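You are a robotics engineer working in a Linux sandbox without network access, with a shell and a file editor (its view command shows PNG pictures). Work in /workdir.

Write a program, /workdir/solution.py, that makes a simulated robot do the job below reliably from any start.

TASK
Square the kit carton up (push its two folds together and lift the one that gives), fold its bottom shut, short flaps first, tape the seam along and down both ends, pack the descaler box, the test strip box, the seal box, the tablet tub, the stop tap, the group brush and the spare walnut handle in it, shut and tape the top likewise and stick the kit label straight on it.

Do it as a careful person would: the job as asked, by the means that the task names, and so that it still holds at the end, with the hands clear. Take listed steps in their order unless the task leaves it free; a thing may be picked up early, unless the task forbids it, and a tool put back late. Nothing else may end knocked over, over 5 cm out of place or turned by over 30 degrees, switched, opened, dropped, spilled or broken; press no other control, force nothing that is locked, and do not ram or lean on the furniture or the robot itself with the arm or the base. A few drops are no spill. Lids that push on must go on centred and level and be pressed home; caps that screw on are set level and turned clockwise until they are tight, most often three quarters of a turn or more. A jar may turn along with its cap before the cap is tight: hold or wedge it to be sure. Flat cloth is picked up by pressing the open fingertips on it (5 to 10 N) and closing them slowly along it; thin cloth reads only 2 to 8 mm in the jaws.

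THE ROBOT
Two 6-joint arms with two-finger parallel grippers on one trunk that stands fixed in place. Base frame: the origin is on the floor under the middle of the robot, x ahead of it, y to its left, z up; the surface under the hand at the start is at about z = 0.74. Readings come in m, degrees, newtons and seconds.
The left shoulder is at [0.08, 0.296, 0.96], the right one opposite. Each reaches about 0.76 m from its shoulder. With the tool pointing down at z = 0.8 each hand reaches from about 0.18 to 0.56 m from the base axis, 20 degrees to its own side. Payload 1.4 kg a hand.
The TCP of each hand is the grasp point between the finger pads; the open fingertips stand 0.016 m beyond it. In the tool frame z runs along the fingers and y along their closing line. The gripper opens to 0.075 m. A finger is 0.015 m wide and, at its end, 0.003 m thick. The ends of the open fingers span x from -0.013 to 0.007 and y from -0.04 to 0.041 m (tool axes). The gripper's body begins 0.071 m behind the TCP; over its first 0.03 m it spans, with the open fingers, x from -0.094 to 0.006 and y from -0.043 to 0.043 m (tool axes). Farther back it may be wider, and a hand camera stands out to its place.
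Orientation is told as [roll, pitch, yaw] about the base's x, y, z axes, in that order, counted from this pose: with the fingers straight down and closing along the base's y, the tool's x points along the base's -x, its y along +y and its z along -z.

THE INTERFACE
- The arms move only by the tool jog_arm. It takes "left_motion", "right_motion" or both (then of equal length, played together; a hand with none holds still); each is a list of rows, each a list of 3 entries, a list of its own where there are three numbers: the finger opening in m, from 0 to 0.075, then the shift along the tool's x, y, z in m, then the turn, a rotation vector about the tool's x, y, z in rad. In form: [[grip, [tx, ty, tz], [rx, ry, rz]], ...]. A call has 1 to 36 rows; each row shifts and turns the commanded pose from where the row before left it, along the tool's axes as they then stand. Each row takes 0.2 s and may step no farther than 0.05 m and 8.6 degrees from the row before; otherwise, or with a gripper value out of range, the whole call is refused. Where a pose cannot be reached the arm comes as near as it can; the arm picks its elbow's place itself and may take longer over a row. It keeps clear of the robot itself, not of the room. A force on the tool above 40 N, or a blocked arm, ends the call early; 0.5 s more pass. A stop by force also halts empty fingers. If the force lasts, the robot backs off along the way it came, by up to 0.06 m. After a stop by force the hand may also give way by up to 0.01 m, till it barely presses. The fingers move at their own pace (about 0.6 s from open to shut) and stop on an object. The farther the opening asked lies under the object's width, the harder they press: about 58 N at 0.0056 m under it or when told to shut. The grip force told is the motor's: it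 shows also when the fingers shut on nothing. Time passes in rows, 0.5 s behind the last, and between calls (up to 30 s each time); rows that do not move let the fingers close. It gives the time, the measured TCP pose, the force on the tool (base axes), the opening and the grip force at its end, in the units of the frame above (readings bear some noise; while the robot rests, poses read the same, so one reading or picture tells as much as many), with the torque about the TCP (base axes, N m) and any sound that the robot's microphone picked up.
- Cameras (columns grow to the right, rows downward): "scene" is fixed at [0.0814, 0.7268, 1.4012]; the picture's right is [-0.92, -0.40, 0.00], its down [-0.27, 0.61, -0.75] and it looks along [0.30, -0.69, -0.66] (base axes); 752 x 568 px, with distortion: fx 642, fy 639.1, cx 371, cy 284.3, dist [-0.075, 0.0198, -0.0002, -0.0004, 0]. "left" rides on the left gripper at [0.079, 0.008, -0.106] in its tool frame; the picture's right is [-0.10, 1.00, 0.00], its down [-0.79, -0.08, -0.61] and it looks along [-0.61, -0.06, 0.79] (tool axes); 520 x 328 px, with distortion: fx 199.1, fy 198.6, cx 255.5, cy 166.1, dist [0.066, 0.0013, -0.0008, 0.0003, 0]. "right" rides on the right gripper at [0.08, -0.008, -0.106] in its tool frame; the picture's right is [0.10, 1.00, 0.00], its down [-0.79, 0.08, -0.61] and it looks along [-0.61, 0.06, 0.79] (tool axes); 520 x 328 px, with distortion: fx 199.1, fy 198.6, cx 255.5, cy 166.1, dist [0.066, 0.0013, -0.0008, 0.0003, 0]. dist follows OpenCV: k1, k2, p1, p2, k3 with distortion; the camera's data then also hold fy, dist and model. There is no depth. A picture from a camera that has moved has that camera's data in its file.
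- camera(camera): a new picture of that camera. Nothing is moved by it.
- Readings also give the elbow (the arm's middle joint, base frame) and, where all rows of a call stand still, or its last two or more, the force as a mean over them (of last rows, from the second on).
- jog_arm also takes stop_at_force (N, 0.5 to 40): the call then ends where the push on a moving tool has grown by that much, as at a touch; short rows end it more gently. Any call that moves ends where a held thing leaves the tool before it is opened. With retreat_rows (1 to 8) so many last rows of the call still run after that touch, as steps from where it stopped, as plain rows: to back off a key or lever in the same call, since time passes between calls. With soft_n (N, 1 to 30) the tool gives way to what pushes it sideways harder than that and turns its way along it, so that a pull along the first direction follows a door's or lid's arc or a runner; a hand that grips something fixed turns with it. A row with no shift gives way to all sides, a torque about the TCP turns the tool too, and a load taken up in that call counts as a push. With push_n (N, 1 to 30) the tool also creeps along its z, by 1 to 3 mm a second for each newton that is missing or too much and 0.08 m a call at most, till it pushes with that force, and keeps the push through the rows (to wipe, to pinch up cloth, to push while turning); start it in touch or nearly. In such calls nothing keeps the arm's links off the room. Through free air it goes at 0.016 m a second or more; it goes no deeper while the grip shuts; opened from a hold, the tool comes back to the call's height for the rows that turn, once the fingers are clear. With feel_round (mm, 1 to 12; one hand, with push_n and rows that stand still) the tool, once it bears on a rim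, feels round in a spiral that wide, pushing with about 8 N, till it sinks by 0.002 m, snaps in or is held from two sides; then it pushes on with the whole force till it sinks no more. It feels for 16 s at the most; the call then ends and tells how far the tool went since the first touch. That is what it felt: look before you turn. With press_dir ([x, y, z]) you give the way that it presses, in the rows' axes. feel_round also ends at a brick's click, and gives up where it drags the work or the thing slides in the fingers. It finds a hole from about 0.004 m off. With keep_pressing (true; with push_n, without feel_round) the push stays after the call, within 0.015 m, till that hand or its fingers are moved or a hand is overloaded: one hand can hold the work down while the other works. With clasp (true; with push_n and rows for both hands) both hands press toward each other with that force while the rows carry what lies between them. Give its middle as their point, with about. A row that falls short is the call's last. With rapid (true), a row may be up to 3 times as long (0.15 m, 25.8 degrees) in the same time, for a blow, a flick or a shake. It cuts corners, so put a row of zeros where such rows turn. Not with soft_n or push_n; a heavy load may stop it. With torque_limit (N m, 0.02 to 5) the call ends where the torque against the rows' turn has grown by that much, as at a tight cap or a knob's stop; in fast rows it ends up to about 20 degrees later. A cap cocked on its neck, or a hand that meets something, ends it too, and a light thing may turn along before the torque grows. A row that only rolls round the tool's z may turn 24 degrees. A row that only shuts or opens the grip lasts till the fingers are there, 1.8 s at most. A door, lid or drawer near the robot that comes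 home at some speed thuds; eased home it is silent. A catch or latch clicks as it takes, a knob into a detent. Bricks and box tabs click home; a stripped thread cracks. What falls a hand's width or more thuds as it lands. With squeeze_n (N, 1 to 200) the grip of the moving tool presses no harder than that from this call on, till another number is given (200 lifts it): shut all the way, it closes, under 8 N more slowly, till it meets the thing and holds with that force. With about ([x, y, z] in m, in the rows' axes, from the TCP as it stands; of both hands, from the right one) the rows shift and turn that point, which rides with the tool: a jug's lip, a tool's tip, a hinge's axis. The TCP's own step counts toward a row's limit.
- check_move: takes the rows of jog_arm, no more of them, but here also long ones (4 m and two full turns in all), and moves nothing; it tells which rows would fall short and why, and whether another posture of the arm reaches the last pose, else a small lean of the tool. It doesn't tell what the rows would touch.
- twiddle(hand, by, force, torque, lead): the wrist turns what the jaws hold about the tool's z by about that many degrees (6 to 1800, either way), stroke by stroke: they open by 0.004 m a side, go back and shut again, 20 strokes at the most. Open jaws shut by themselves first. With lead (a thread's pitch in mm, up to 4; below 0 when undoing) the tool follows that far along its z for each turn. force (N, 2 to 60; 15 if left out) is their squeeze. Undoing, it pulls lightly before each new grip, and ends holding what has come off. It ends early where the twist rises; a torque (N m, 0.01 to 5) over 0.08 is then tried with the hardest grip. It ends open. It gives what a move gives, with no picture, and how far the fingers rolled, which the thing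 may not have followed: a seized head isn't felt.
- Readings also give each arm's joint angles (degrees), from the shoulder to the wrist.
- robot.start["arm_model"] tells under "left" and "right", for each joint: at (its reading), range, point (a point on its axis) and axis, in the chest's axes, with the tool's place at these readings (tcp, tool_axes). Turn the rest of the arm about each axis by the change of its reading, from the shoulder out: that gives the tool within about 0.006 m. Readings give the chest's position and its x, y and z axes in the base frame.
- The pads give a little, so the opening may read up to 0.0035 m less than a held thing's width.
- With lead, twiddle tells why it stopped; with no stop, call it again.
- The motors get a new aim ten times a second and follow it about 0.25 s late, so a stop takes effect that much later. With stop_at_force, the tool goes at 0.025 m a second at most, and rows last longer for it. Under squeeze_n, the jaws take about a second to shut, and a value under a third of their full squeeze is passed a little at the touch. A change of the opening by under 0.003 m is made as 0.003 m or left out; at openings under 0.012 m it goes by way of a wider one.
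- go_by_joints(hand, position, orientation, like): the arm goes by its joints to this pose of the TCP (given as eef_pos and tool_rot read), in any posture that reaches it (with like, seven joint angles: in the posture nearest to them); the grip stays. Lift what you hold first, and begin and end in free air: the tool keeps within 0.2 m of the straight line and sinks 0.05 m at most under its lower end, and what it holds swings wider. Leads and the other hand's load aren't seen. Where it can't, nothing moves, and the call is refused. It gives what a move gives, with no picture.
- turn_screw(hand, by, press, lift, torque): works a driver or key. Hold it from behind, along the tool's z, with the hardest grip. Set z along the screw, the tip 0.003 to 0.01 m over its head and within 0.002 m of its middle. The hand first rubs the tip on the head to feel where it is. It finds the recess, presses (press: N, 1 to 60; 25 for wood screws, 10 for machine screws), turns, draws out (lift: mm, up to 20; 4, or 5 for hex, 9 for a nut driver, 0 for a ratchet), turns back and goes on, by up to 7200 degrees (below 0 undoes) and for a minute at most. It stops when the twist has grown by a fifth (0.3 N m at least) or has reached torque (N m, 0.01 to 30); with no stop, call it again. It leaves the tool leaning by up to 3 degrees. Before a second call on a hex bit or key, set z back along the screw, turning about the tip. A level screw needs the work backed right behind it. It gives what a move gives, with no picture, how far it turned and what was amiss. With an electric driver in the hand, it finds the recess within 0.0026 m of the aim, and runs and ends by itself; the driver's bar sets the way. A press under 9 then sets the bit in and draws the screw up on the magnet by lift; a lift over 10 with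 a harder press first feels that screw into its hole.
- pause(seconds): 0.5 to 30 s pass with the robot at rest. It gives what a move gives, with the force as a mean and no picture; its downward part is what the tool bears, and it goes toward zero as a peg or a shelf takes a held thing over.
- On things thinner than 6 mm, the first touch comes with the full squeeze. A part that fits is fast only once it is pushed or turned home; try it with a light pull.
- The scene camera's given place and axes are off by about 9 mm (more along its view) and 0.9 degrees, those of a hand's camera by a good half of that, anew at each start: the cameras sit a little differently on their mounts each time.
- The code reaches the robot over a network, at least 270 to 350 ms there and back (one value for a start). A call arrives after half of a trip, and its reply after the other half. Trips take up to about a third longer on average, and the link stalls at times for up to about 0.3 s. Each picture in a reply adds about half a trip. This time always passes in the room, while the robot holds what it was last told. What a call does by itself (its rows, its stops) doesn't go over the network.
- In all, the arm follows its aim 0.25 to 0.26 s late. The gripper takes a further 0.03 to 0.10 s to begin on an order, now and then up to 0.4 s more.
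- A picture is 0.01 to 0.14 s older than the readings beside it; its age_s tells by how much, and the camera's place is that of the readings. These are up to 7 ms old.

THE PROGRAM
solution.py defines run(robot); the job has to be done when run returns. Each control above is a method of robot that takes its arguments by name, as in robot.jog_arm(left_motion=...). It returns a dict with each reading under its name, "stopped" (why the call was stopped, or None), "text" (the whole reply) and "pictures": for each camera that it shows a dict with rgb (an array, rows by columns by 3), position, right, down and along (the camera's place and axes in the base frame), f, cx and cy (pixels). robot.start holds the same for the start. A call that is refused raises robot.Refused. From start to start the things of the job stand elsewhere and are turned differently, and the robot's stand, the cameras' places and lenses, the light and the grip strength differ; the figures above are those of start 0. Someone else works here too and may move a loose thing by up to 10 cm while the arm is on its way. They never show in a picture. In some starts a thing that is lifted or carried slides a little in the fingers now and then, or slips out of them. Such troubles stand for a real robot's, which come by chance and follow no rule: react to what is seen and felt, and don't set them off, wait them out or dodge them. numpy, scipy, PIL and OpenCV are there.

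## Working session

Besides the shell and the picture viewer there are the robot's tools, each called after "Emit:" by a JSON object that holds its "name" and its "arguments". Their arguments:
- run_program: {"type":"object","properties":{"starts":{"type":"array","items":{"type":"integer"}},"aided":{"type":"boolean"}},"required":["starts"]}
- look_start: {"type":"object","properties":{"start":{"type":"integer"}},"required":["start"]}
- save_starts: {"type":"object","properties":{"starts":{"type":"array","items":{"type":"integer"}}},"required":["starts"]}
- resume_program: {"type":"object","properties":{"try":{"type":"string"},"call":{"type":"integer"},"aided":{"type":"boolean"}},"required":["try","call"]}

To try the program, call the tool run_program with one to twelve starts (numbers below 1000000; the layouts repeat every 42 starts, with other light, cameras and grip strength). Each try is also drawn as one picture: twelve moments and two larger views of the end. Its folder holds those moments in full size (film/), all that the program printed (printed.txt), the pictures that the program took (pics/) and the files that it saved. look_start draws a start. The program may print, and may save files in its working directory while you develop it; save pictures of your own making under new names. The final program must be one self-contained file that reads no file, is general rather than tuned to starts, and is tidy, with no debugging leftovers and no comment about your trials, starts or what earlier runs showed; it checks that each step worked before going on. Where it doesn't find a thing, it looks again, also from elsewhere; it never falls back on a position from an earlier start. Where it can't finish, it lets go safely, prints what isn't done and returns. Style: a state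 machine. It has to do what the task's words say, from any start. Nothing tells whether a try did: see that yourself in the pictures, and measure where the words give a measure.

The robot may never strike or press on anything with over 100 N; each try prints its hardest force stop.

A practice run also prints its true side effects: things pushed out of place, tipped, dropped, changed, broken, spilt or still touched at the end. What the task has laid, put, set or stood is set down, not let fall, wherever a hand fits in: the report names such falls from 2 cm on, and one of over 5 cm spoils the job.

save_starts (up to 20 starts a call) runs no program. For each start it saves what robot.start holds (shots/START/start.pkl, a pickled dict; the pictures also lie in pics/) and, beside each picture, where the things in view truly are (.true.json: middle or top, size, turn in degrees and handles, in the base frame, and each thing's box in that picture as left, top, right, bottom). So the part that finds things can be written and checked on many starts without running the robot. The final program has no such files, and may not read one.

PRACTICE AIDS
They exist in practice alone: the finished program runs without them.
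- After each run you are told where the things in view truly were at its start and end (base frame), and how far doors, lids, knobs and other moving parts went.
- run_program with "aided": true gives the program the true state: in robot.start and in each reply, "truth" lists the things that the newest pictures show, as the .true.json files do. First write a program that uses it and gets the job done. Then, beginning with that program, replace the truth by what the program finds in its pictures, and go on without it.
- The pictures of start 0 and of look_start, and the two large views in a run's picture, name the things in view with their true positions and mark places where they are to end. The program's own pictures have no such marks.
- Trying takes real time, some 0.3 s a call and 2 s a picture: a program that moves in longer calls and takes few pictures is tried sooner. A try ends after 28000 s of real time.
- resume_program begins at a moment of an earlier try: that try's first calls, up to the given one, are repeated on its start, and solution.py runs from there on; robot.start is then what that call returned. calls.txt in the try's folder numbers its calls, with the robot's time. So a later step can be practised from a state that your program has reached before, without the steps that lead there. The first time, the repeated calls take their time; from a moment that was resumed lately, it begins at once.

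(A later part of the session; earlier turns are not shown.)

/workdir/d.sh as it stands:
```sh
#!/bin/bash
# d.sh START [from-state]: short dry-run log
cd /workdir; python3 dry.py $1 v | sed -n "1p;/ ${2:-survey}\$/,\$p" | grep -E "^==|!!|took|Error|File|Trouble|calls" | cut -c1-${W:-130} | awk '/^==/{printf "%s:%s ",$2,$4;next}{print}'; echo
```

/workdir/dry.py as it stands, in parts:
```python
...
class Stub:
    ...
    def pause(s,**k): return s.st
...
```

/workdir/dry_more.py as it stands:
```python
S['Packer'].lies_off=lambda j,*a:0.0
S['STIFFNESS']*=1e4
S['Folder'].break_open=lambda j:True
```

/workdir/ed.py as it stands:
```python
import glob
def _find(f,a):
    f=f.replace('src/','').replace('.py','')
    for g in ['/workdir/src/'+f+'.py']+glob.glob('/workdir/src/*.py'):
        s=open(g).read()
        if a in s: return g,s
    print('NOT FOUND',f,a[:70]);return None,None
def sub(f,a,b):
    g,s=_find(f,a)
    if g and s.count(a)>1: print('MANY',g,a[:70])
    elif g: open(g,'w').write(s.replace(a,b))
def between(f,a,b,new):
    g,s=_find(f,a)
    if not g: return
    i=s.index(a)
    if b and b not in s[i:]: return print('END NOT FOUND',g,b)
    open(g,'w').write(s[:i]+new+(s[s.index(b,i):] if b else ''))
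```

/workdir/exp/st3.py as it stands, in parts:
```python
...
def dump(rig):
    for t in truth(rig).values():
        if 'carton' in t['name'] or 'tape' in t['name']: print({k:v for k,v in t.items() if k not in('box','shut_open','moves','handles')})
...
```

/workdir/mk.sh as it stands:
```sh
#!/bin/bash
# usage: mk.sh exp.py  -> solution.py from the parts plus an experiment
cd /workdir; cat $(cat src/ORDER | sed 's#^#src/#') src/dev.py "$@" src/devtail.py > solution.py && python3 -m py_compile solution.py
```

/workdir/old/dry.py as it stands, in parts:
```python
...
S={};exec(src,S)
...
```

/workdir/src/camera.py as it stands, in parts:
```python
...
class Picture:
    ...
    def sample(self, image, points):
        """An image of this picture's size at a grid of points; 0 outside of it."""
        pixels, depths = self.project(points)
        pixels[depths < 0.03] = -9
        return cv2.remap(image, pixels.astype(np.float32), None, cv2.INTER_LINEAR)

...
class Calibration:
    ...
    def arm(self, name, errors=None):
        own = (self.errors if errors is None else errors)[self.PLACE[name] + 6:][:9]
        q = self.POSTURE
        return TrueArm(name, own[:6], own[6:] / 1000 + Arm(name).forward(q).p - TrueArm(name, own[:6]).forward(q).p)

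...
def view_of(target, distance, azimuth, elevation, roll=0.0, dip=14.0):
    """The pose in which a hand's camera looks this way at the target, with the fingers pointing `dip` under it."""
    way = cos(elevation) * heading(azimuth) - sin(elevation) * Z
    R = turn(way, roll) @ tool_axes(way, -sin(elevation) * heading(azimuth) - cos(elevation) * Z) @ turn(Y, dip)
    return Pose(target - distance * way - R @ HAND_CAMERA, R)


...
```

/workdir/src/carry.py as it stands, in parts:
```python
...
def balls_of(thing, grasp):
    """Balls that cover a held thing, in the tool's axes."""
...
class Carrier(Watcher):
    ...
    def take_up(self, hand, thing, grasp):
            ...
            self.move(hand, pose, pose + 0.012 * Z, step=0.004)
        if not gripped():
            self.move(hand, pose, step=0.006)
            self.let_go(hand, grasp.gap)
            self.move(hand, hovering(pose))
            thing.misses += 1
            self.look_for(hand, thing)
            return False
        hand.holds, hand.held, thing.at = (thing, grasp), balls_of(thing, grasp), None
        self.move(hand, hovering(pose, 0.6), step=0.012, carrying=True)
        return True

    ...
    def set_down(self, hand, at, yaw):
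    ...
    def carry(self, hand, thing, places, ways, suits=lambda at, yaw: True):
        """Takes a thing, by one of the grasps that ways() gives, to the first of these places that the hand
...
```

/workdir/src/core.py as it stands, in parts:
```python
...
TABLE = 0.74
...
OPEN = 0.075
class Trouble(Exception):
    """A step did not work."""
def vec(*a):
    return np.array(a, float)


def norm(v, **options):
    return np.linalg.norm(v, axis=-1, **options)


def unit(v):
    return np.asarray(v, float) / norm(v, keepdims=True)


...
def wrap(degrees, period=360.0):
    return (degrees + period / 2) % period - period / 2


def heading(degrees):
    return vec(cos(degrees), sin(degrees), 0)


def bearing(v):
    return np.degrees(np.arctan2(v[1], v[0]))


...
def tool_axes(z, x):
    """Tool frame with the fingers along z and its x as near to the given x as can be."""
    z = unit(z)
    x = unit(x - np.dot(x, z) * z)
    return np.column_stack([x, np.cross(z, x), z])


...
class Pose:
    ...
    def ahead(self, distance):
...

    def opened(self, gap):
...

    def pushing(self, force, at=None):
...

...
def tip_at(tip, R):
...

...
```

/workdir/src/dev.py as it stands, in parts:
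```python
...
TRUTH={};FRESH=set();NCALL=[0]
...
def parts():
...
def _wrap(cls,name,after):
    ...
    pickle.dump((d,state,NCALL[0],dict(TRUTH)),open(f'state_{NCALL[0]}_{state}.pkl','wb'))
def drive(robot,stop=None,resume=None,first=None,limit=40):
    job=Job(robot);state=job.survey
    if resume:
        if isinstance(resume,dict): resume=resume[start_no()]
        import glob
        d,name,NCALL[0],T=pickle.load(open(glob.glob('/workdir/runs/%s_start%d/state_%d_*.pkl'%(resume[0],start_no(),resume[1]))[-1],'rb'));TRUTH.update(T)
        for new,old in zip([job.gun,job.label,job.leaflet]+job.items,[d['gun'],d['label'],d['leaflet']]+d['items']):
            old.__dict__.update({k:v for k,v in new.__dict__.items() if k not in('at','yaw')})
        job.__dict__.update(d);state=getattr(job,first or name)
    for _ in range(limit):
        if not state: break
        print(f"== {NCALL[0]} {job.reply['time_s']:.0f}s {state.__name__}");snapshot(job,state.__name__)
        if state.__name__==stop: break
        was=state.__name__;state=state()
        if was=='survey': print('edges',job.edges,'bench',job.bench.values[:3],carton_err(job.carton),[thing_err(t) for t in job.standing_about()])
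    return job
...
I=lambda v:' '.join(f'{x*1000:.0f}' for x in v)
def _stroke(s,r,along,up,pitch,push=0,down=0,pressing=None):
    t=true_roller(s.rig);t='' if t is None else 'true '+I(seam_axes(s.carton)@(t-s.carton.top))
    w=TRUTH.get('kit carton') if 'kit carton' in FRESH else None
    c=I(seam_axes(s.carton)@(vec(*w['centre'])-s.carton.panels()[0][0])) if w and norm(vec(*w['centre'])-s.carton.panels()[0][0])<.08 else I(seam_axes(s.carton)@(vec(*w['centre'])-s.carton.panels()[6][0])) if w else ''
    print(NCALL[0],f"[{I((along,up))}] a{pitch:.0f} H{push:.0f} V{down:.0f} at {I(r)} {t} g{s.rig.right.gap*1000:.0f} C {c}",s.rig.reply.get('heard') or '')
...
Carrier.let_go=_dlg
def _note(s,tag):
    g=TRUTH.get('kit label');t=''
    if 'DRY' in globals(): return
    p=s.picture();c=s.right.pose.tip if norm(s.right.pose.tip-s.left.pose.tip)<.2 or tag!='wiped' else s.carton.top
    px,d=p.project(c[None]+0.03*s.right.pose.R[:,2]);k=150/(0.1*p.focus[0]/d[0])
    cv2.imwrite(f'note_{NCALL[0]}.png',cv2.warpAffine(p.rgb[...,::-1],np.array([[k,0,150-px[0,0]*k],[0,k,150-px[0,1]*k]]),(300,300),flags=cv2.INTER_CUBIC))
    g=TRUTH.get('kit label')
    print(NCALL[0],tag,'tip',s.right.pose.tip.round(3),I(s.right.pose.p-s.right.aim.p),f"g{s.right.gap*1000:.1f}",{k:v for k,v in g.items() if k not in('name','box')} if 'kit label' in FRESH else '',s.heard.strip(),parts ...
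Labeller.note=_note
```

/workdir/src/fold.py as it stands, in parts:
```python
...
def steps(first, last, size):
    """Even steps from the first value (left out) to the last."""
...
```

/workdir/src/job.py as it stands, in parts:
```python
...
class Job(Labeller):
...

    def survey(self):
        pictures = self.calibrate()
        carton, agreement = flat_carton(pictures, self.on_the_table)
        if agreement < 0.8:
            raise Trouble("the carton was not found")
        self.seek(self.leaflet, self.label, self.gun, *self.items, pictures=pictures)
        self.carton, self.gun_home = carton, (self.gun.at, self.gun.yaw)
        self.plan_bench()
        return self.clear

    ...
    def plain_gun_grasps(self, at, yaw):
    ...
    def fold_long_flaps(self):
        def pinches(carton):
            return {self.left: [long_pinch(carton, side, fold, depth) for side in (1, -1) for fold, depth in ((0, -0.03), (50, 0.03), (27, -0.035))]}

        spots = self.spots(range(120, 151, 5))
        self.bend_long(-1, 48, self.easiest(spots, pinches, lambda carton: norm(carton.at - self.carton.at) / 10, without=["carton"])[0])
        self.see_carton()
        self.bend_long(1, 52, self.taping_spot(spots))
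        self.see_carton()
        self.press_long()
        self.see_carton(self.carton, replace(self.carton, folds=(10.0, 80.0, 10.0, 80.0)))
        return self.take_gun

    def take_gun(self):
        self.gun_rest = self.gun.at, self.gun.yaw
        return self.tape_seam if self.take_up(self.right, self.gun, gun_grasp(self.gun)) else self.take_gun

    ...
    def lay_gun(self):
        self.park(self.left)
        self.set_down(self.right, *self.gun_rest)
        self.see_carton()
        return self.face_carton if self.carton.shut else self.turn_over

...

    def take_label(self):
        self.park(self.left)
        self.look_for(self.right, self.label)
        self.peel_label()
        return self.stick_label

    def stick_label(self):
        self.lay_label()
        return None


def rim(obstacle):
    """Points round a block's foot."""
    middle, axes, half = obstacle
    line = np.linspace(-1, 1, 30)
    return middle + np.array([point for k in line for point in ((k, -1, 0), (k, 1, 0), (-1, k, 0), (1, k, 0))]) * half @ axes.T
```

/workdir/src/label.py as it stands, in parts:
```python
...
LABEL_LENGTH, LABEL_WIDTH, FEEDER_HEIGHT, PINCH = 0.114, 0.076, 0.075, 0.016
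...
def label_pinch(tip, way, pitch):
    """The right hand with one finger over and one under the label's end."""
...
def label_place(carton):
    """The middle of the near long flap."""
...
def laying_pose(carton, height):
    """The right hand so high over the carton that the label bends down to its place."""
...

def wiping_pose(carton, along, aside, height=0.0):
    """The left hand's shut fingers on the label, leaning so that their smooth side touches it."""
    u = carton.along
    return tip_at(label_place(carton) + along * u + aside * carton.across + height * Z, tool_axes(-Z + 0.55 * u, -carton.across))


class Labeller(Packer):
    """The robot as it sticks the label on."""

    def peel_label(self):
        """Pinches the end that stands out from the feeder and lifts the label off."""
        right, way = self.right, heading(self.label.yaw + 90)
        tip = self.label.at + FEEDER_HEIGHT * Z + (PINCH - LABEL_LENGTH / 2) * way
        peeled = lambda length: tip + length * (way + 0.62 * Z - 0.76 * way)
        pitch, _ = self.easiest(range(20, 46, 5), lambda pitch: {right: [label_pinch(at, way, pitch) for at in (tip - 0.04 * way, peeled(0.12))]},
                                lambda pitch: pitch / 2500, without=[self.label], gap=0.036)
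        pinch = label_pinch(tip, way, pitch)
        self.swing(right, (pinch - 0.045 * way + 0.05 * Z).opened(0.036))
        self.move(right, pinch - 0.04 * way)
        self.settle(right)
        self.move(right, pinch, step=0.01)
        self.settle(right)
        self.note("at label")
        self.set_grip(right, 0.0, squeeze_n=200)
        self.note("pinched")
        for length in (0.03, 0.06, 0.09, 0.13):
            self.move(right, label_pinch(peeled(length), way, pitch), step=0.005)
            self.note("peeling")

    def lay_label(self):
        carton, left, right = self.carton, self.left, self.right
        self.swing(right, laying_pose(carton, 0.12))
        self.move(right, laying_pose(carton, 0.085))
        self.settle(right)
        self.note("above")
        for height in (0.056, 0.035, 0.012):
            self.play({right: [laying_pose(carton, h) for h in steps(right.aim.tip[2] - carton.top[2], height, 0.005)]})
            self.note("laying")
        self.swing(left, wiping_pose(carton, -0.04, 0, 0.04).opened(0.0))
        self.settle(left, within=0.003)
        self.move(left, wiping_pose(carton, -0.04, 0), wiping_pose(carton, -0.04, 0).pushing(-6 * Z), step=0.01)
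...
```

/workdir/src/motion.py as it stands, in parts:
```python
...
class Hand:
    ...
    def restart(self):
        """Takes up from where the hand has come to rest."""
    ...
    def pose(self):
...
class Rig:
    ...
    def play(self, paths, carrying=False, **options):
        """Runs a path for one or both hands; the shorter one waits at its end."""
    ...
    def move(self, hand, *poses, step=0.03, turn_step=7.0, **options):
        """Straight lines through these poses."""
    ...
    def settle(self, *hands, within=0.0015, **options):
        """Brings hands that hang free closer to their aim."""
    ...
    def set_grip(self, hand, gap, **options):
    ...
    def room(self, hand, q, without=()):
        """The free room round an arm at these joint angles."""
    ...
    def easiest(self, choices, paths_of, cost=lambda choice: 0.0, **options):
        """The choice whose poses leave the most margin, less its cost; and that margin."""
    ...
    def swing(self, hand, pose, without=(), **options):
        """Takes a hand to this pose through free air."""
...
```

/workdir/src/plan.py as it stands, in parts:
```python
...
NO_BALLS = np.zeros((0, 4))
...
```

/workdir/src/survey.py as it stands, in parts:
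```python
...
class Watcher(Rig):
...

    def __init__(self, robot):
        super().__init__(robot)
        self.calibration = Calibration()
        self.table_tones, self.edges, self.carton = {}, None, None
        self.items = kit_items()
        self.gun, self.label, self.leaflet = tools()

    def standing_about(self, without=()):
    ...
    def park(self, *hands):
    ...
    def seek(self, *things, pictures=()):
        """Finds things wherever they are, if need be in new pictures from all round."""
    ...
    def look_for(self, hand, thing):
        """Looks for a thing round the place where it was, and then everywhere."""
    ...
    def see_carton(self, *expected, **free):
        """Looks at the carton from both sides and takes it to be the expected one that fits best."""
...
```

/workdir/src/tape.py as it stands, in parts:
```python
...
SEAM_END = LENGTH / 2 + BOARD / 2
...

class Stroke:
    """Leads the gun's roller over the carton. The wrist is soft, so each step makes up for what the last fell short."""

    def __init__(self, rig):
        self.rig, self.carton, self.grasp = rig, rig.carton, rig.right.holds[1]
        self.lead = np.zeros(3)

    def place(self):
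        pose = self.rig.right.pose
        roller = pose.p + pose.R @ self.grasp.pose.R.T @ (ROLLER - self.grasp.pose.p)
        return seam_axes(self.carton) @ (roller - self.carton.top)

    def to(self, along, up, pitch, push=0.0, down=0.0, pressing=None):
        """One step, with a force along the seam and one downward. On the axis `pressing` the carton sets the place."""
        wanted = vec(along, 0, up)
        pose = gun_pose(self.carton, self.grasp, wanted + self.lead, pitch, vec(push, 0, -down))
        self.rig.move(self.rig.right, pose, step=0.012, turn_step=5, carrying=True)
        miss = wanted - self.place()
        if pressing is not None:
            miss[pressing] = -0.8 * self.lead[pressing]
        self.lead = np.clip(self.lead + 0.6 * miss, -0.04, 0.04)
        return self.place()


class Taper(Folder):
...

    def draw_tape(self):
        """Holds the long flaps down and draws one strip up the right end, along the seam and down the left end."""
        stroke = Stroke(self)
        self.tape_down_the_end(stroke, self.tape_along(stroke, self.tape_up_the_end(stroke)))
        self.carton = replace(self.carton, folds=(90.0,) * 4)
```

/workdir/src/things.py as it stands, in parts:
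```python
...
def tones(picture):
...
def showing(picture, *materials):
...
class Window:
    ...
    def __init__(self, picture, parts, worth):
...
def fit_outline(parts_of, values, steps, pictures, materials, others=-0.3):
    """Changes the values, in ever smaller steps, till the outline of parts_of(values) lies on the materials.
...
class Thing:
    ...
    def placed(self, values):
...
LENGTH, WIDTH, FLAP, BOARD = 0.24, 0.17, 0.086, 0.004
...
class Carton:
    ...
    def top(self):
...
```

```bash
cd /workdir && python3 - <<'E'
from ed import *
between('label','def wiping_pose','',"""def wiping_pose(carton, along, aside, height=0.0):
    \"\"\"The left hand's shut fingers on the label, leaning so that their smooth side touches it.\"\"\"
    u = carton.along
    return tip_at(label_place(carton) + along * u + aside * carton.across + height * Z, tool_axes(u - Z, -carton.across))


class Labeller(Packer):
    \"\"\"The robot as it sticks the label on.\"\"\"

    def peel_label(self):
        \"\"\"Pinches the end that stands out from the feeder and lifts the label off.\"\"\"
        right, way = self.right, heading(self.label.yaw + 90)
        tip = self.label.at + FEEDER_HEIGHT * Z + (PINCH - 0.002 - LABEL_LENGTH / 2) * way
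        lifted = tip + 0.03 * way + 0.085 * Z
        pitch, _ = self.easiest(range(20, 46, 5), lambda pitch: {right: [label_pinch(at, way, pitch) for at in (tip - 0.04 * way, lifted)]},
                                lambda pitch: pitch / 2500, without=[self.label], gap=0.03)
        pinch = label_pinch(tip, way, pitch)
        self.swing(right, (pinch - 0.045 * way + 0.05 * Z).opened(0.03))
        self.move(right, pinch - 0.035 * way)
        self.settle(right)
        self.move(right, pinch, step=0.01)
        self.settle(right)
        self.set_grip(right, 0.0, squeeze_n=200)
        self.move(right, label_pinch(lifted, way, pitch), step=0.005)
        self.move(right, right.aim + 0.04 * Z - 0.08 * way, step=0.015)

    def lay_label(self):
        \"\"\"Lowers the label's free end on the carton, holds it down with the left hand and lets go of the other end.\"\"\"
        carton, left, right = self.carton, self.left, self.right
        self.swing(right, laying_pose(carton, 0.13))
        self.move(right, laying_pose(carton, 0.085))
        self.settle(right)
        self.play({right: [laying_pose(carton, height) for height in steps(0.085, 0.012, 0.005)]})
        self.swing(left, wiping_pose(carton, -0.035, 0, 0.04).opened(0.0))
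        self.settle(left, within=0.003)
        self.move(left, wiping_pose(carton, -0.035, 0), wiping_pose(carton, -0.035, 0).pushing(-6 * Z), step=0.01)
        self.set_grip(right, 0.012)
        self.move(right, right.aim + 0.035 * carton.along, step=0.004)
        self.move(right, right.aim + 0.04 * carton.along + 0.05 * Z)
        self.move(left, wiping_pose(carton, -0.035, 0, 0.03))
        self.park(right)

    def wipe_label(self):
        \"\"\"Rubs the label down, lane by lane from its middle outward.\"\"\"
        carton, end = self.carton, LABEL_LENGTH / 2 + 0.004
        for aside in (0.0, 0.014, -0.014, 0.029, -0.029):
            first, last = (wiping_pose(carton, along, aside) for along in (end, -end))
            self.move(self.left, first + 0.02 * Z, first, first.pushing(-5 * Z), last.pushing(-5 * Z), last + 0.02 * Z, step=0.012)
            self.note('wiped')

    def label_fit(self, pictures):
        \"\"\"The label's place and turn on the carton's top, and how well the pictures agree with them.\"\"\"
        carton = self.carton
        parts_of = lambda values: [part + (carton.top[2] - TABLE - FEEDER_HEIGHT) * Z for part in self.label.placed(values)]
        return fit_outline(parts_of, (*label_place(carton)[:2], carton.yaw + 90), (0.008, 0.008, 4.0), pictures, ["white"], -0.8)[:2]
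""")
sub('tape','''class Stroke:''','''def tape_shows(pictures, points, normal, across):
    """For each point on a face of the carton: whether most pictures that show it have it darker orange than the
    board on both sides, or else whether none shows it."""
    patches = points[:, None] + vec(-0.008, 0.008, -0.055, -0.04, 0.04, 0.055)[:, None] * across
    votes = np.zeros(len(points))
    for picture in pictures:
        warmth = picture.sample(np.float32(tones(picture) @ (1, -1, 0)), patches)
        seen = (picture.sample(np.float32(showing(picture, "cardboard", "tape", "orange", "walnut", "brass", "black")), patches) > 0.99).all(1)
        taped = warmth[:, :2].mean(1) - np.median(warmth[:, 2:], 1) > 0.08
        votes += seen * (unit(picture.place - points) @ normal > 0.2) * np.where(taped, 1, -0.9)
    return votes >= 0


class Stroke:''')
sub('tape','''    def draw_tape(self):''','''    def tape_holds(self, pictures):
        """Looks at both ends of the carton; tells whether tape lies down them and all along the seam."""
        carton, pictures = self.carton, list(pictures)
        u, w = carton.along, carton.across
        for hand in self.hands.values():
            s = hand.arm.side
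            poses = [view_of(carton.top - s * SEAM_END * u - 0.02 * Z, distance, bearing(s * u) + aside, elevation, dip=26)
                     for elevation in (45, 55, 65) for aside in (0, -20, 20, -40, 40) for distance in (0.2, 0.16)]
            best, _ = self.easiest(range(len(poses)), lambda k: {hand: [poses[k]]}, lambda k: k / 1500, gap=OPEN)
            self.swing(hand, poses[best].opened(OPEN))
            self.pause(0.5)
            pictures.append(self.picture(hand))
        self.tape_pictures = pictures
        self.tape_votes = [tape_shows(pictures, carton.top + np.linspace(-0.11, 0.11, 23)[:, None] * u, Z, w)] + [
            tape_shows(pictures, carton.top + s * (SEAM_END + BOARD / 2) * u - steps(0.01, 0.038, 0.007)[:, None] * Z, s * u, w) for s in (-1, 1)]
        return all(votes.all() for votes in self.tape_votes)

    def draw_tape(self):''')
sub('job','''        self.see_carton()
        return self.face_carton if self.carton.shut else self.turn_over
''','''        return self.check_tape

    def check_tape(self):
        pictures = self.see_carton(*(replace(self.carton, folds=(fold, 90.0) * 2) for fold in (90.0, 50.0)))
        if self.carton.folds[0] < 90 or not self.tape_holds(pictures):
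            return self.take_gun
        self.done("tape the top" if self.carton.shut else "fold and tape the bottom")
        return self.face_carton if self.carton.shut else self.turn_over
''')
between('job','    def take_label','\n\ndef rim(','''    def take_label(self):
        self.park(self.left)
        self.look_for(self.right, self.label)
        self.peel_label()
        return self.stick_label

    def stick_label(self):
        self.lay_label()
        self.wipe_label()
        return self.check_label

    def check_label(self):
        values, agreement = self.label_fit(self.see_carton())
        print('label', values, agreement, self.carton.yaw)
        if agreement < 0.5:
            return self.take_label
        if abs(wrap(values[2] - self.carton.yaw - 90)) < 5:
            self.done("stick the label straight on")
        return self.return_gun

    def return_gun(self):
        gun, (at, yaw) = self.gun, self.gun_home
        if norm(gun.at - at) > 0.025 or abs(wrap(gun.yaw - yaw)) > 15:
            places = [(at + vec(x, y, 0), yaw) for x, y in ((0, 0), (0, -0.015), (0.015, 0), (-0.015, 0), (0, 0.015))]
            if not self.carry(self.right, gun, places, lambda: self.plain_gun_grasps(gun.at, gun.yaw)):
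                raise Trouble("no way to put the tape gun back")
            self.look_for(self.right, gun)
            return self.return_gun
        self.done("put the tape gun back")
        return self.withdraw

    def withdraw(self):
        self.park(self.left, self.right)
        return None

    def recover(self):
        """Frees the hands after a step has gone wrong, finds what was lost and takes the step up again."""
        lost = []
        for hand in self.hands.values():
            hand.restart()
            if hand.holds and abs(hand.gap - hand.holds[0].width) > 0.008:
                lost.append(hand.holds[0])
                hand.holds, hand.held, hand.load = None, NO_BALLS, (0.0, np.zeros(3))
            if not hand.holds:
                self.set_grip(hand, min(hand.gap + 0.02, OPEN))
            if self.room(hand, hand.q)[0] < 0.02:
                self.move(hand, hand.aim.ahead(-0.03) + 0.03 * Z, step=0.01)
        for hand in self.hands.values():
            if hand.holds:
                self.set_down(hand, *hand.taken_from)
        self.seek(*lost)
        if self.carton is not None:
            self.see_carton(free_skew=not self.carton.shut)
        return self.interrupted

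    def done(self, part):
        self.to_do = [other for other in self.to_do if other != part]

    def step(self, state):
        try:
            return state()
        except (Trouble, self.robot.Refused) as trouble:
            print(f"Trouble in {state.__name__}: {trouble}")
            self.troubles += 1
            if state != self.recover:
                self.interrupted = state
            return self.recover
''')
sub('job','''    def survey(self):''','''    def __init__(self, robot):
        super().__init__(robot)
        self.to_do = ["square the carton", "fold and tape the bottom", "pack the items", "tape the top",
                      "stick the label straight on", "put the tape gun back"]
        self.troubles = 0

    def survey(self):''')
sub('carry','hand.holds, hand.held, thing.at = (thing, grasp), balls_of(thing, grasp), None','hand.holds, hand.held, hand.taken_from = (thing, grasp), balls_of(thing, grasp), (thing.at, thing.yaw + grasp.twist)\n        thing.at = None')
sub('job','''        self.gun_rest = self.gun.at, self.gun.yaw
''','')
sub('job','*self.gun_rest)','*self.right.taken_from)')
sub('dev',"was=state.__name__;state=state()","was=state.__name__;state=job.step(state)\n        if job.troubles>=troubles: break")
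sub('dev',"first=None,limit=40","first=None,limit=60,troubles=4")
between('dev','def _note','','''def _note(s,tag):
    g=TRUTH.get('kit label')
    if g: print(NCALL[0],tag,g['centre'],g['yaw'],g['foot_top_z'],parts()[:30],I(s.left.pose.p-s.left.aim.p))
Labeller.note=_note
def _th(s,r,p):
    print(NCALL[0],'tape',r,[''.join('.T'[int(v)] for v in V) for V in s.tape_votes],parts())
    pickle.dump(dict(pics=[dict(p.__dict__) for p in s.tape_pictures],expected=[],got=s.carton.__dict__,free={},truth={n:TRUTH[n] for n in FRESH}),open(f'tape_{NCALL[0]}.pkl','wb'))
    cv2.imwrite(f'end_{NCALL[0]}.png',np.hstack([p.rgb[::-1,::-1,::-1] for p in s.tape_pictures[-2:]]));del s.tape_pictures
if 'DRY' not in globals(): _wrap(Taper,'tape_holds',_th)
for _n in 'peel_label lay_label'.split(): _wrap(Labeller,_n,lambda s,r,_n=_n:s.note(_n))
''')
sub('dev','''def _stroke(s,r,along,up,pitch,push=0,down=0,pressing=None):
''','''_slog=open('stroke.txt','w',buffering=1)
def _stroke(s,r,along,up,pitch,push=0,down=0,pressing=None):
    print=lambda *a:builtins.print(*a,file=_slog)
''')
E
cat >> dry_more.py <<'E'
S['Taper'].tape_holds=lambda j,p:True
S['Labeller'].label_fit=lambda j,p:((0,0,j.carton.yaw+90),1)
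E
cat > exp/g5.py <<'E'
def run(robot):
    job=drive(robot)
    print('to do',job.to_do)
E
./mk.sh exp/g5.py; W=150 ./d.sh 14 pack
```

```text
14 716 calls 3548 rows 90 pics
358:pack 369 took True l z[-0.1  0.  -1. ] tw0 gap48
379:pack 389 took True l z[ 0.  0. -1.] tw0 gap34
402:pack 412 took True l z[-0.5  0.  -0.9] tw0 gap30
417:pack 427 took True l z[-0.1  0.  -1. ] tw0 gap30
437:pack 447 took True l z[-0.  0. -1.] tw0 gap13
457:pack 467 took True l z[ 0.  0. -1.] tw0 gap50
480:pack 490 took True l z[ 0.  0. -1.] tw0 gap52
500:pack 510 took True l z[ 0.3 -0.  -1. ] tw0 gap22
515:pack 525 took True l z[-0.  0. -1.] tw0 gap22
538:pack 538:fold_short_flaps 562:fold_long_flaps 604:take_gun 615 took True r z[ 0.1  0.  -1. ] tw0 gap22
615:tape_seam 688:lay_gun 694:check_tape 697:face_carton 709:face_carton 709:take_label 724:stick_label 742:check_label 745:return_gun 756 took True r z[ 0.3 -0.  -1. ] tw0 gap22
763:return_gun 763:withdraw 
```

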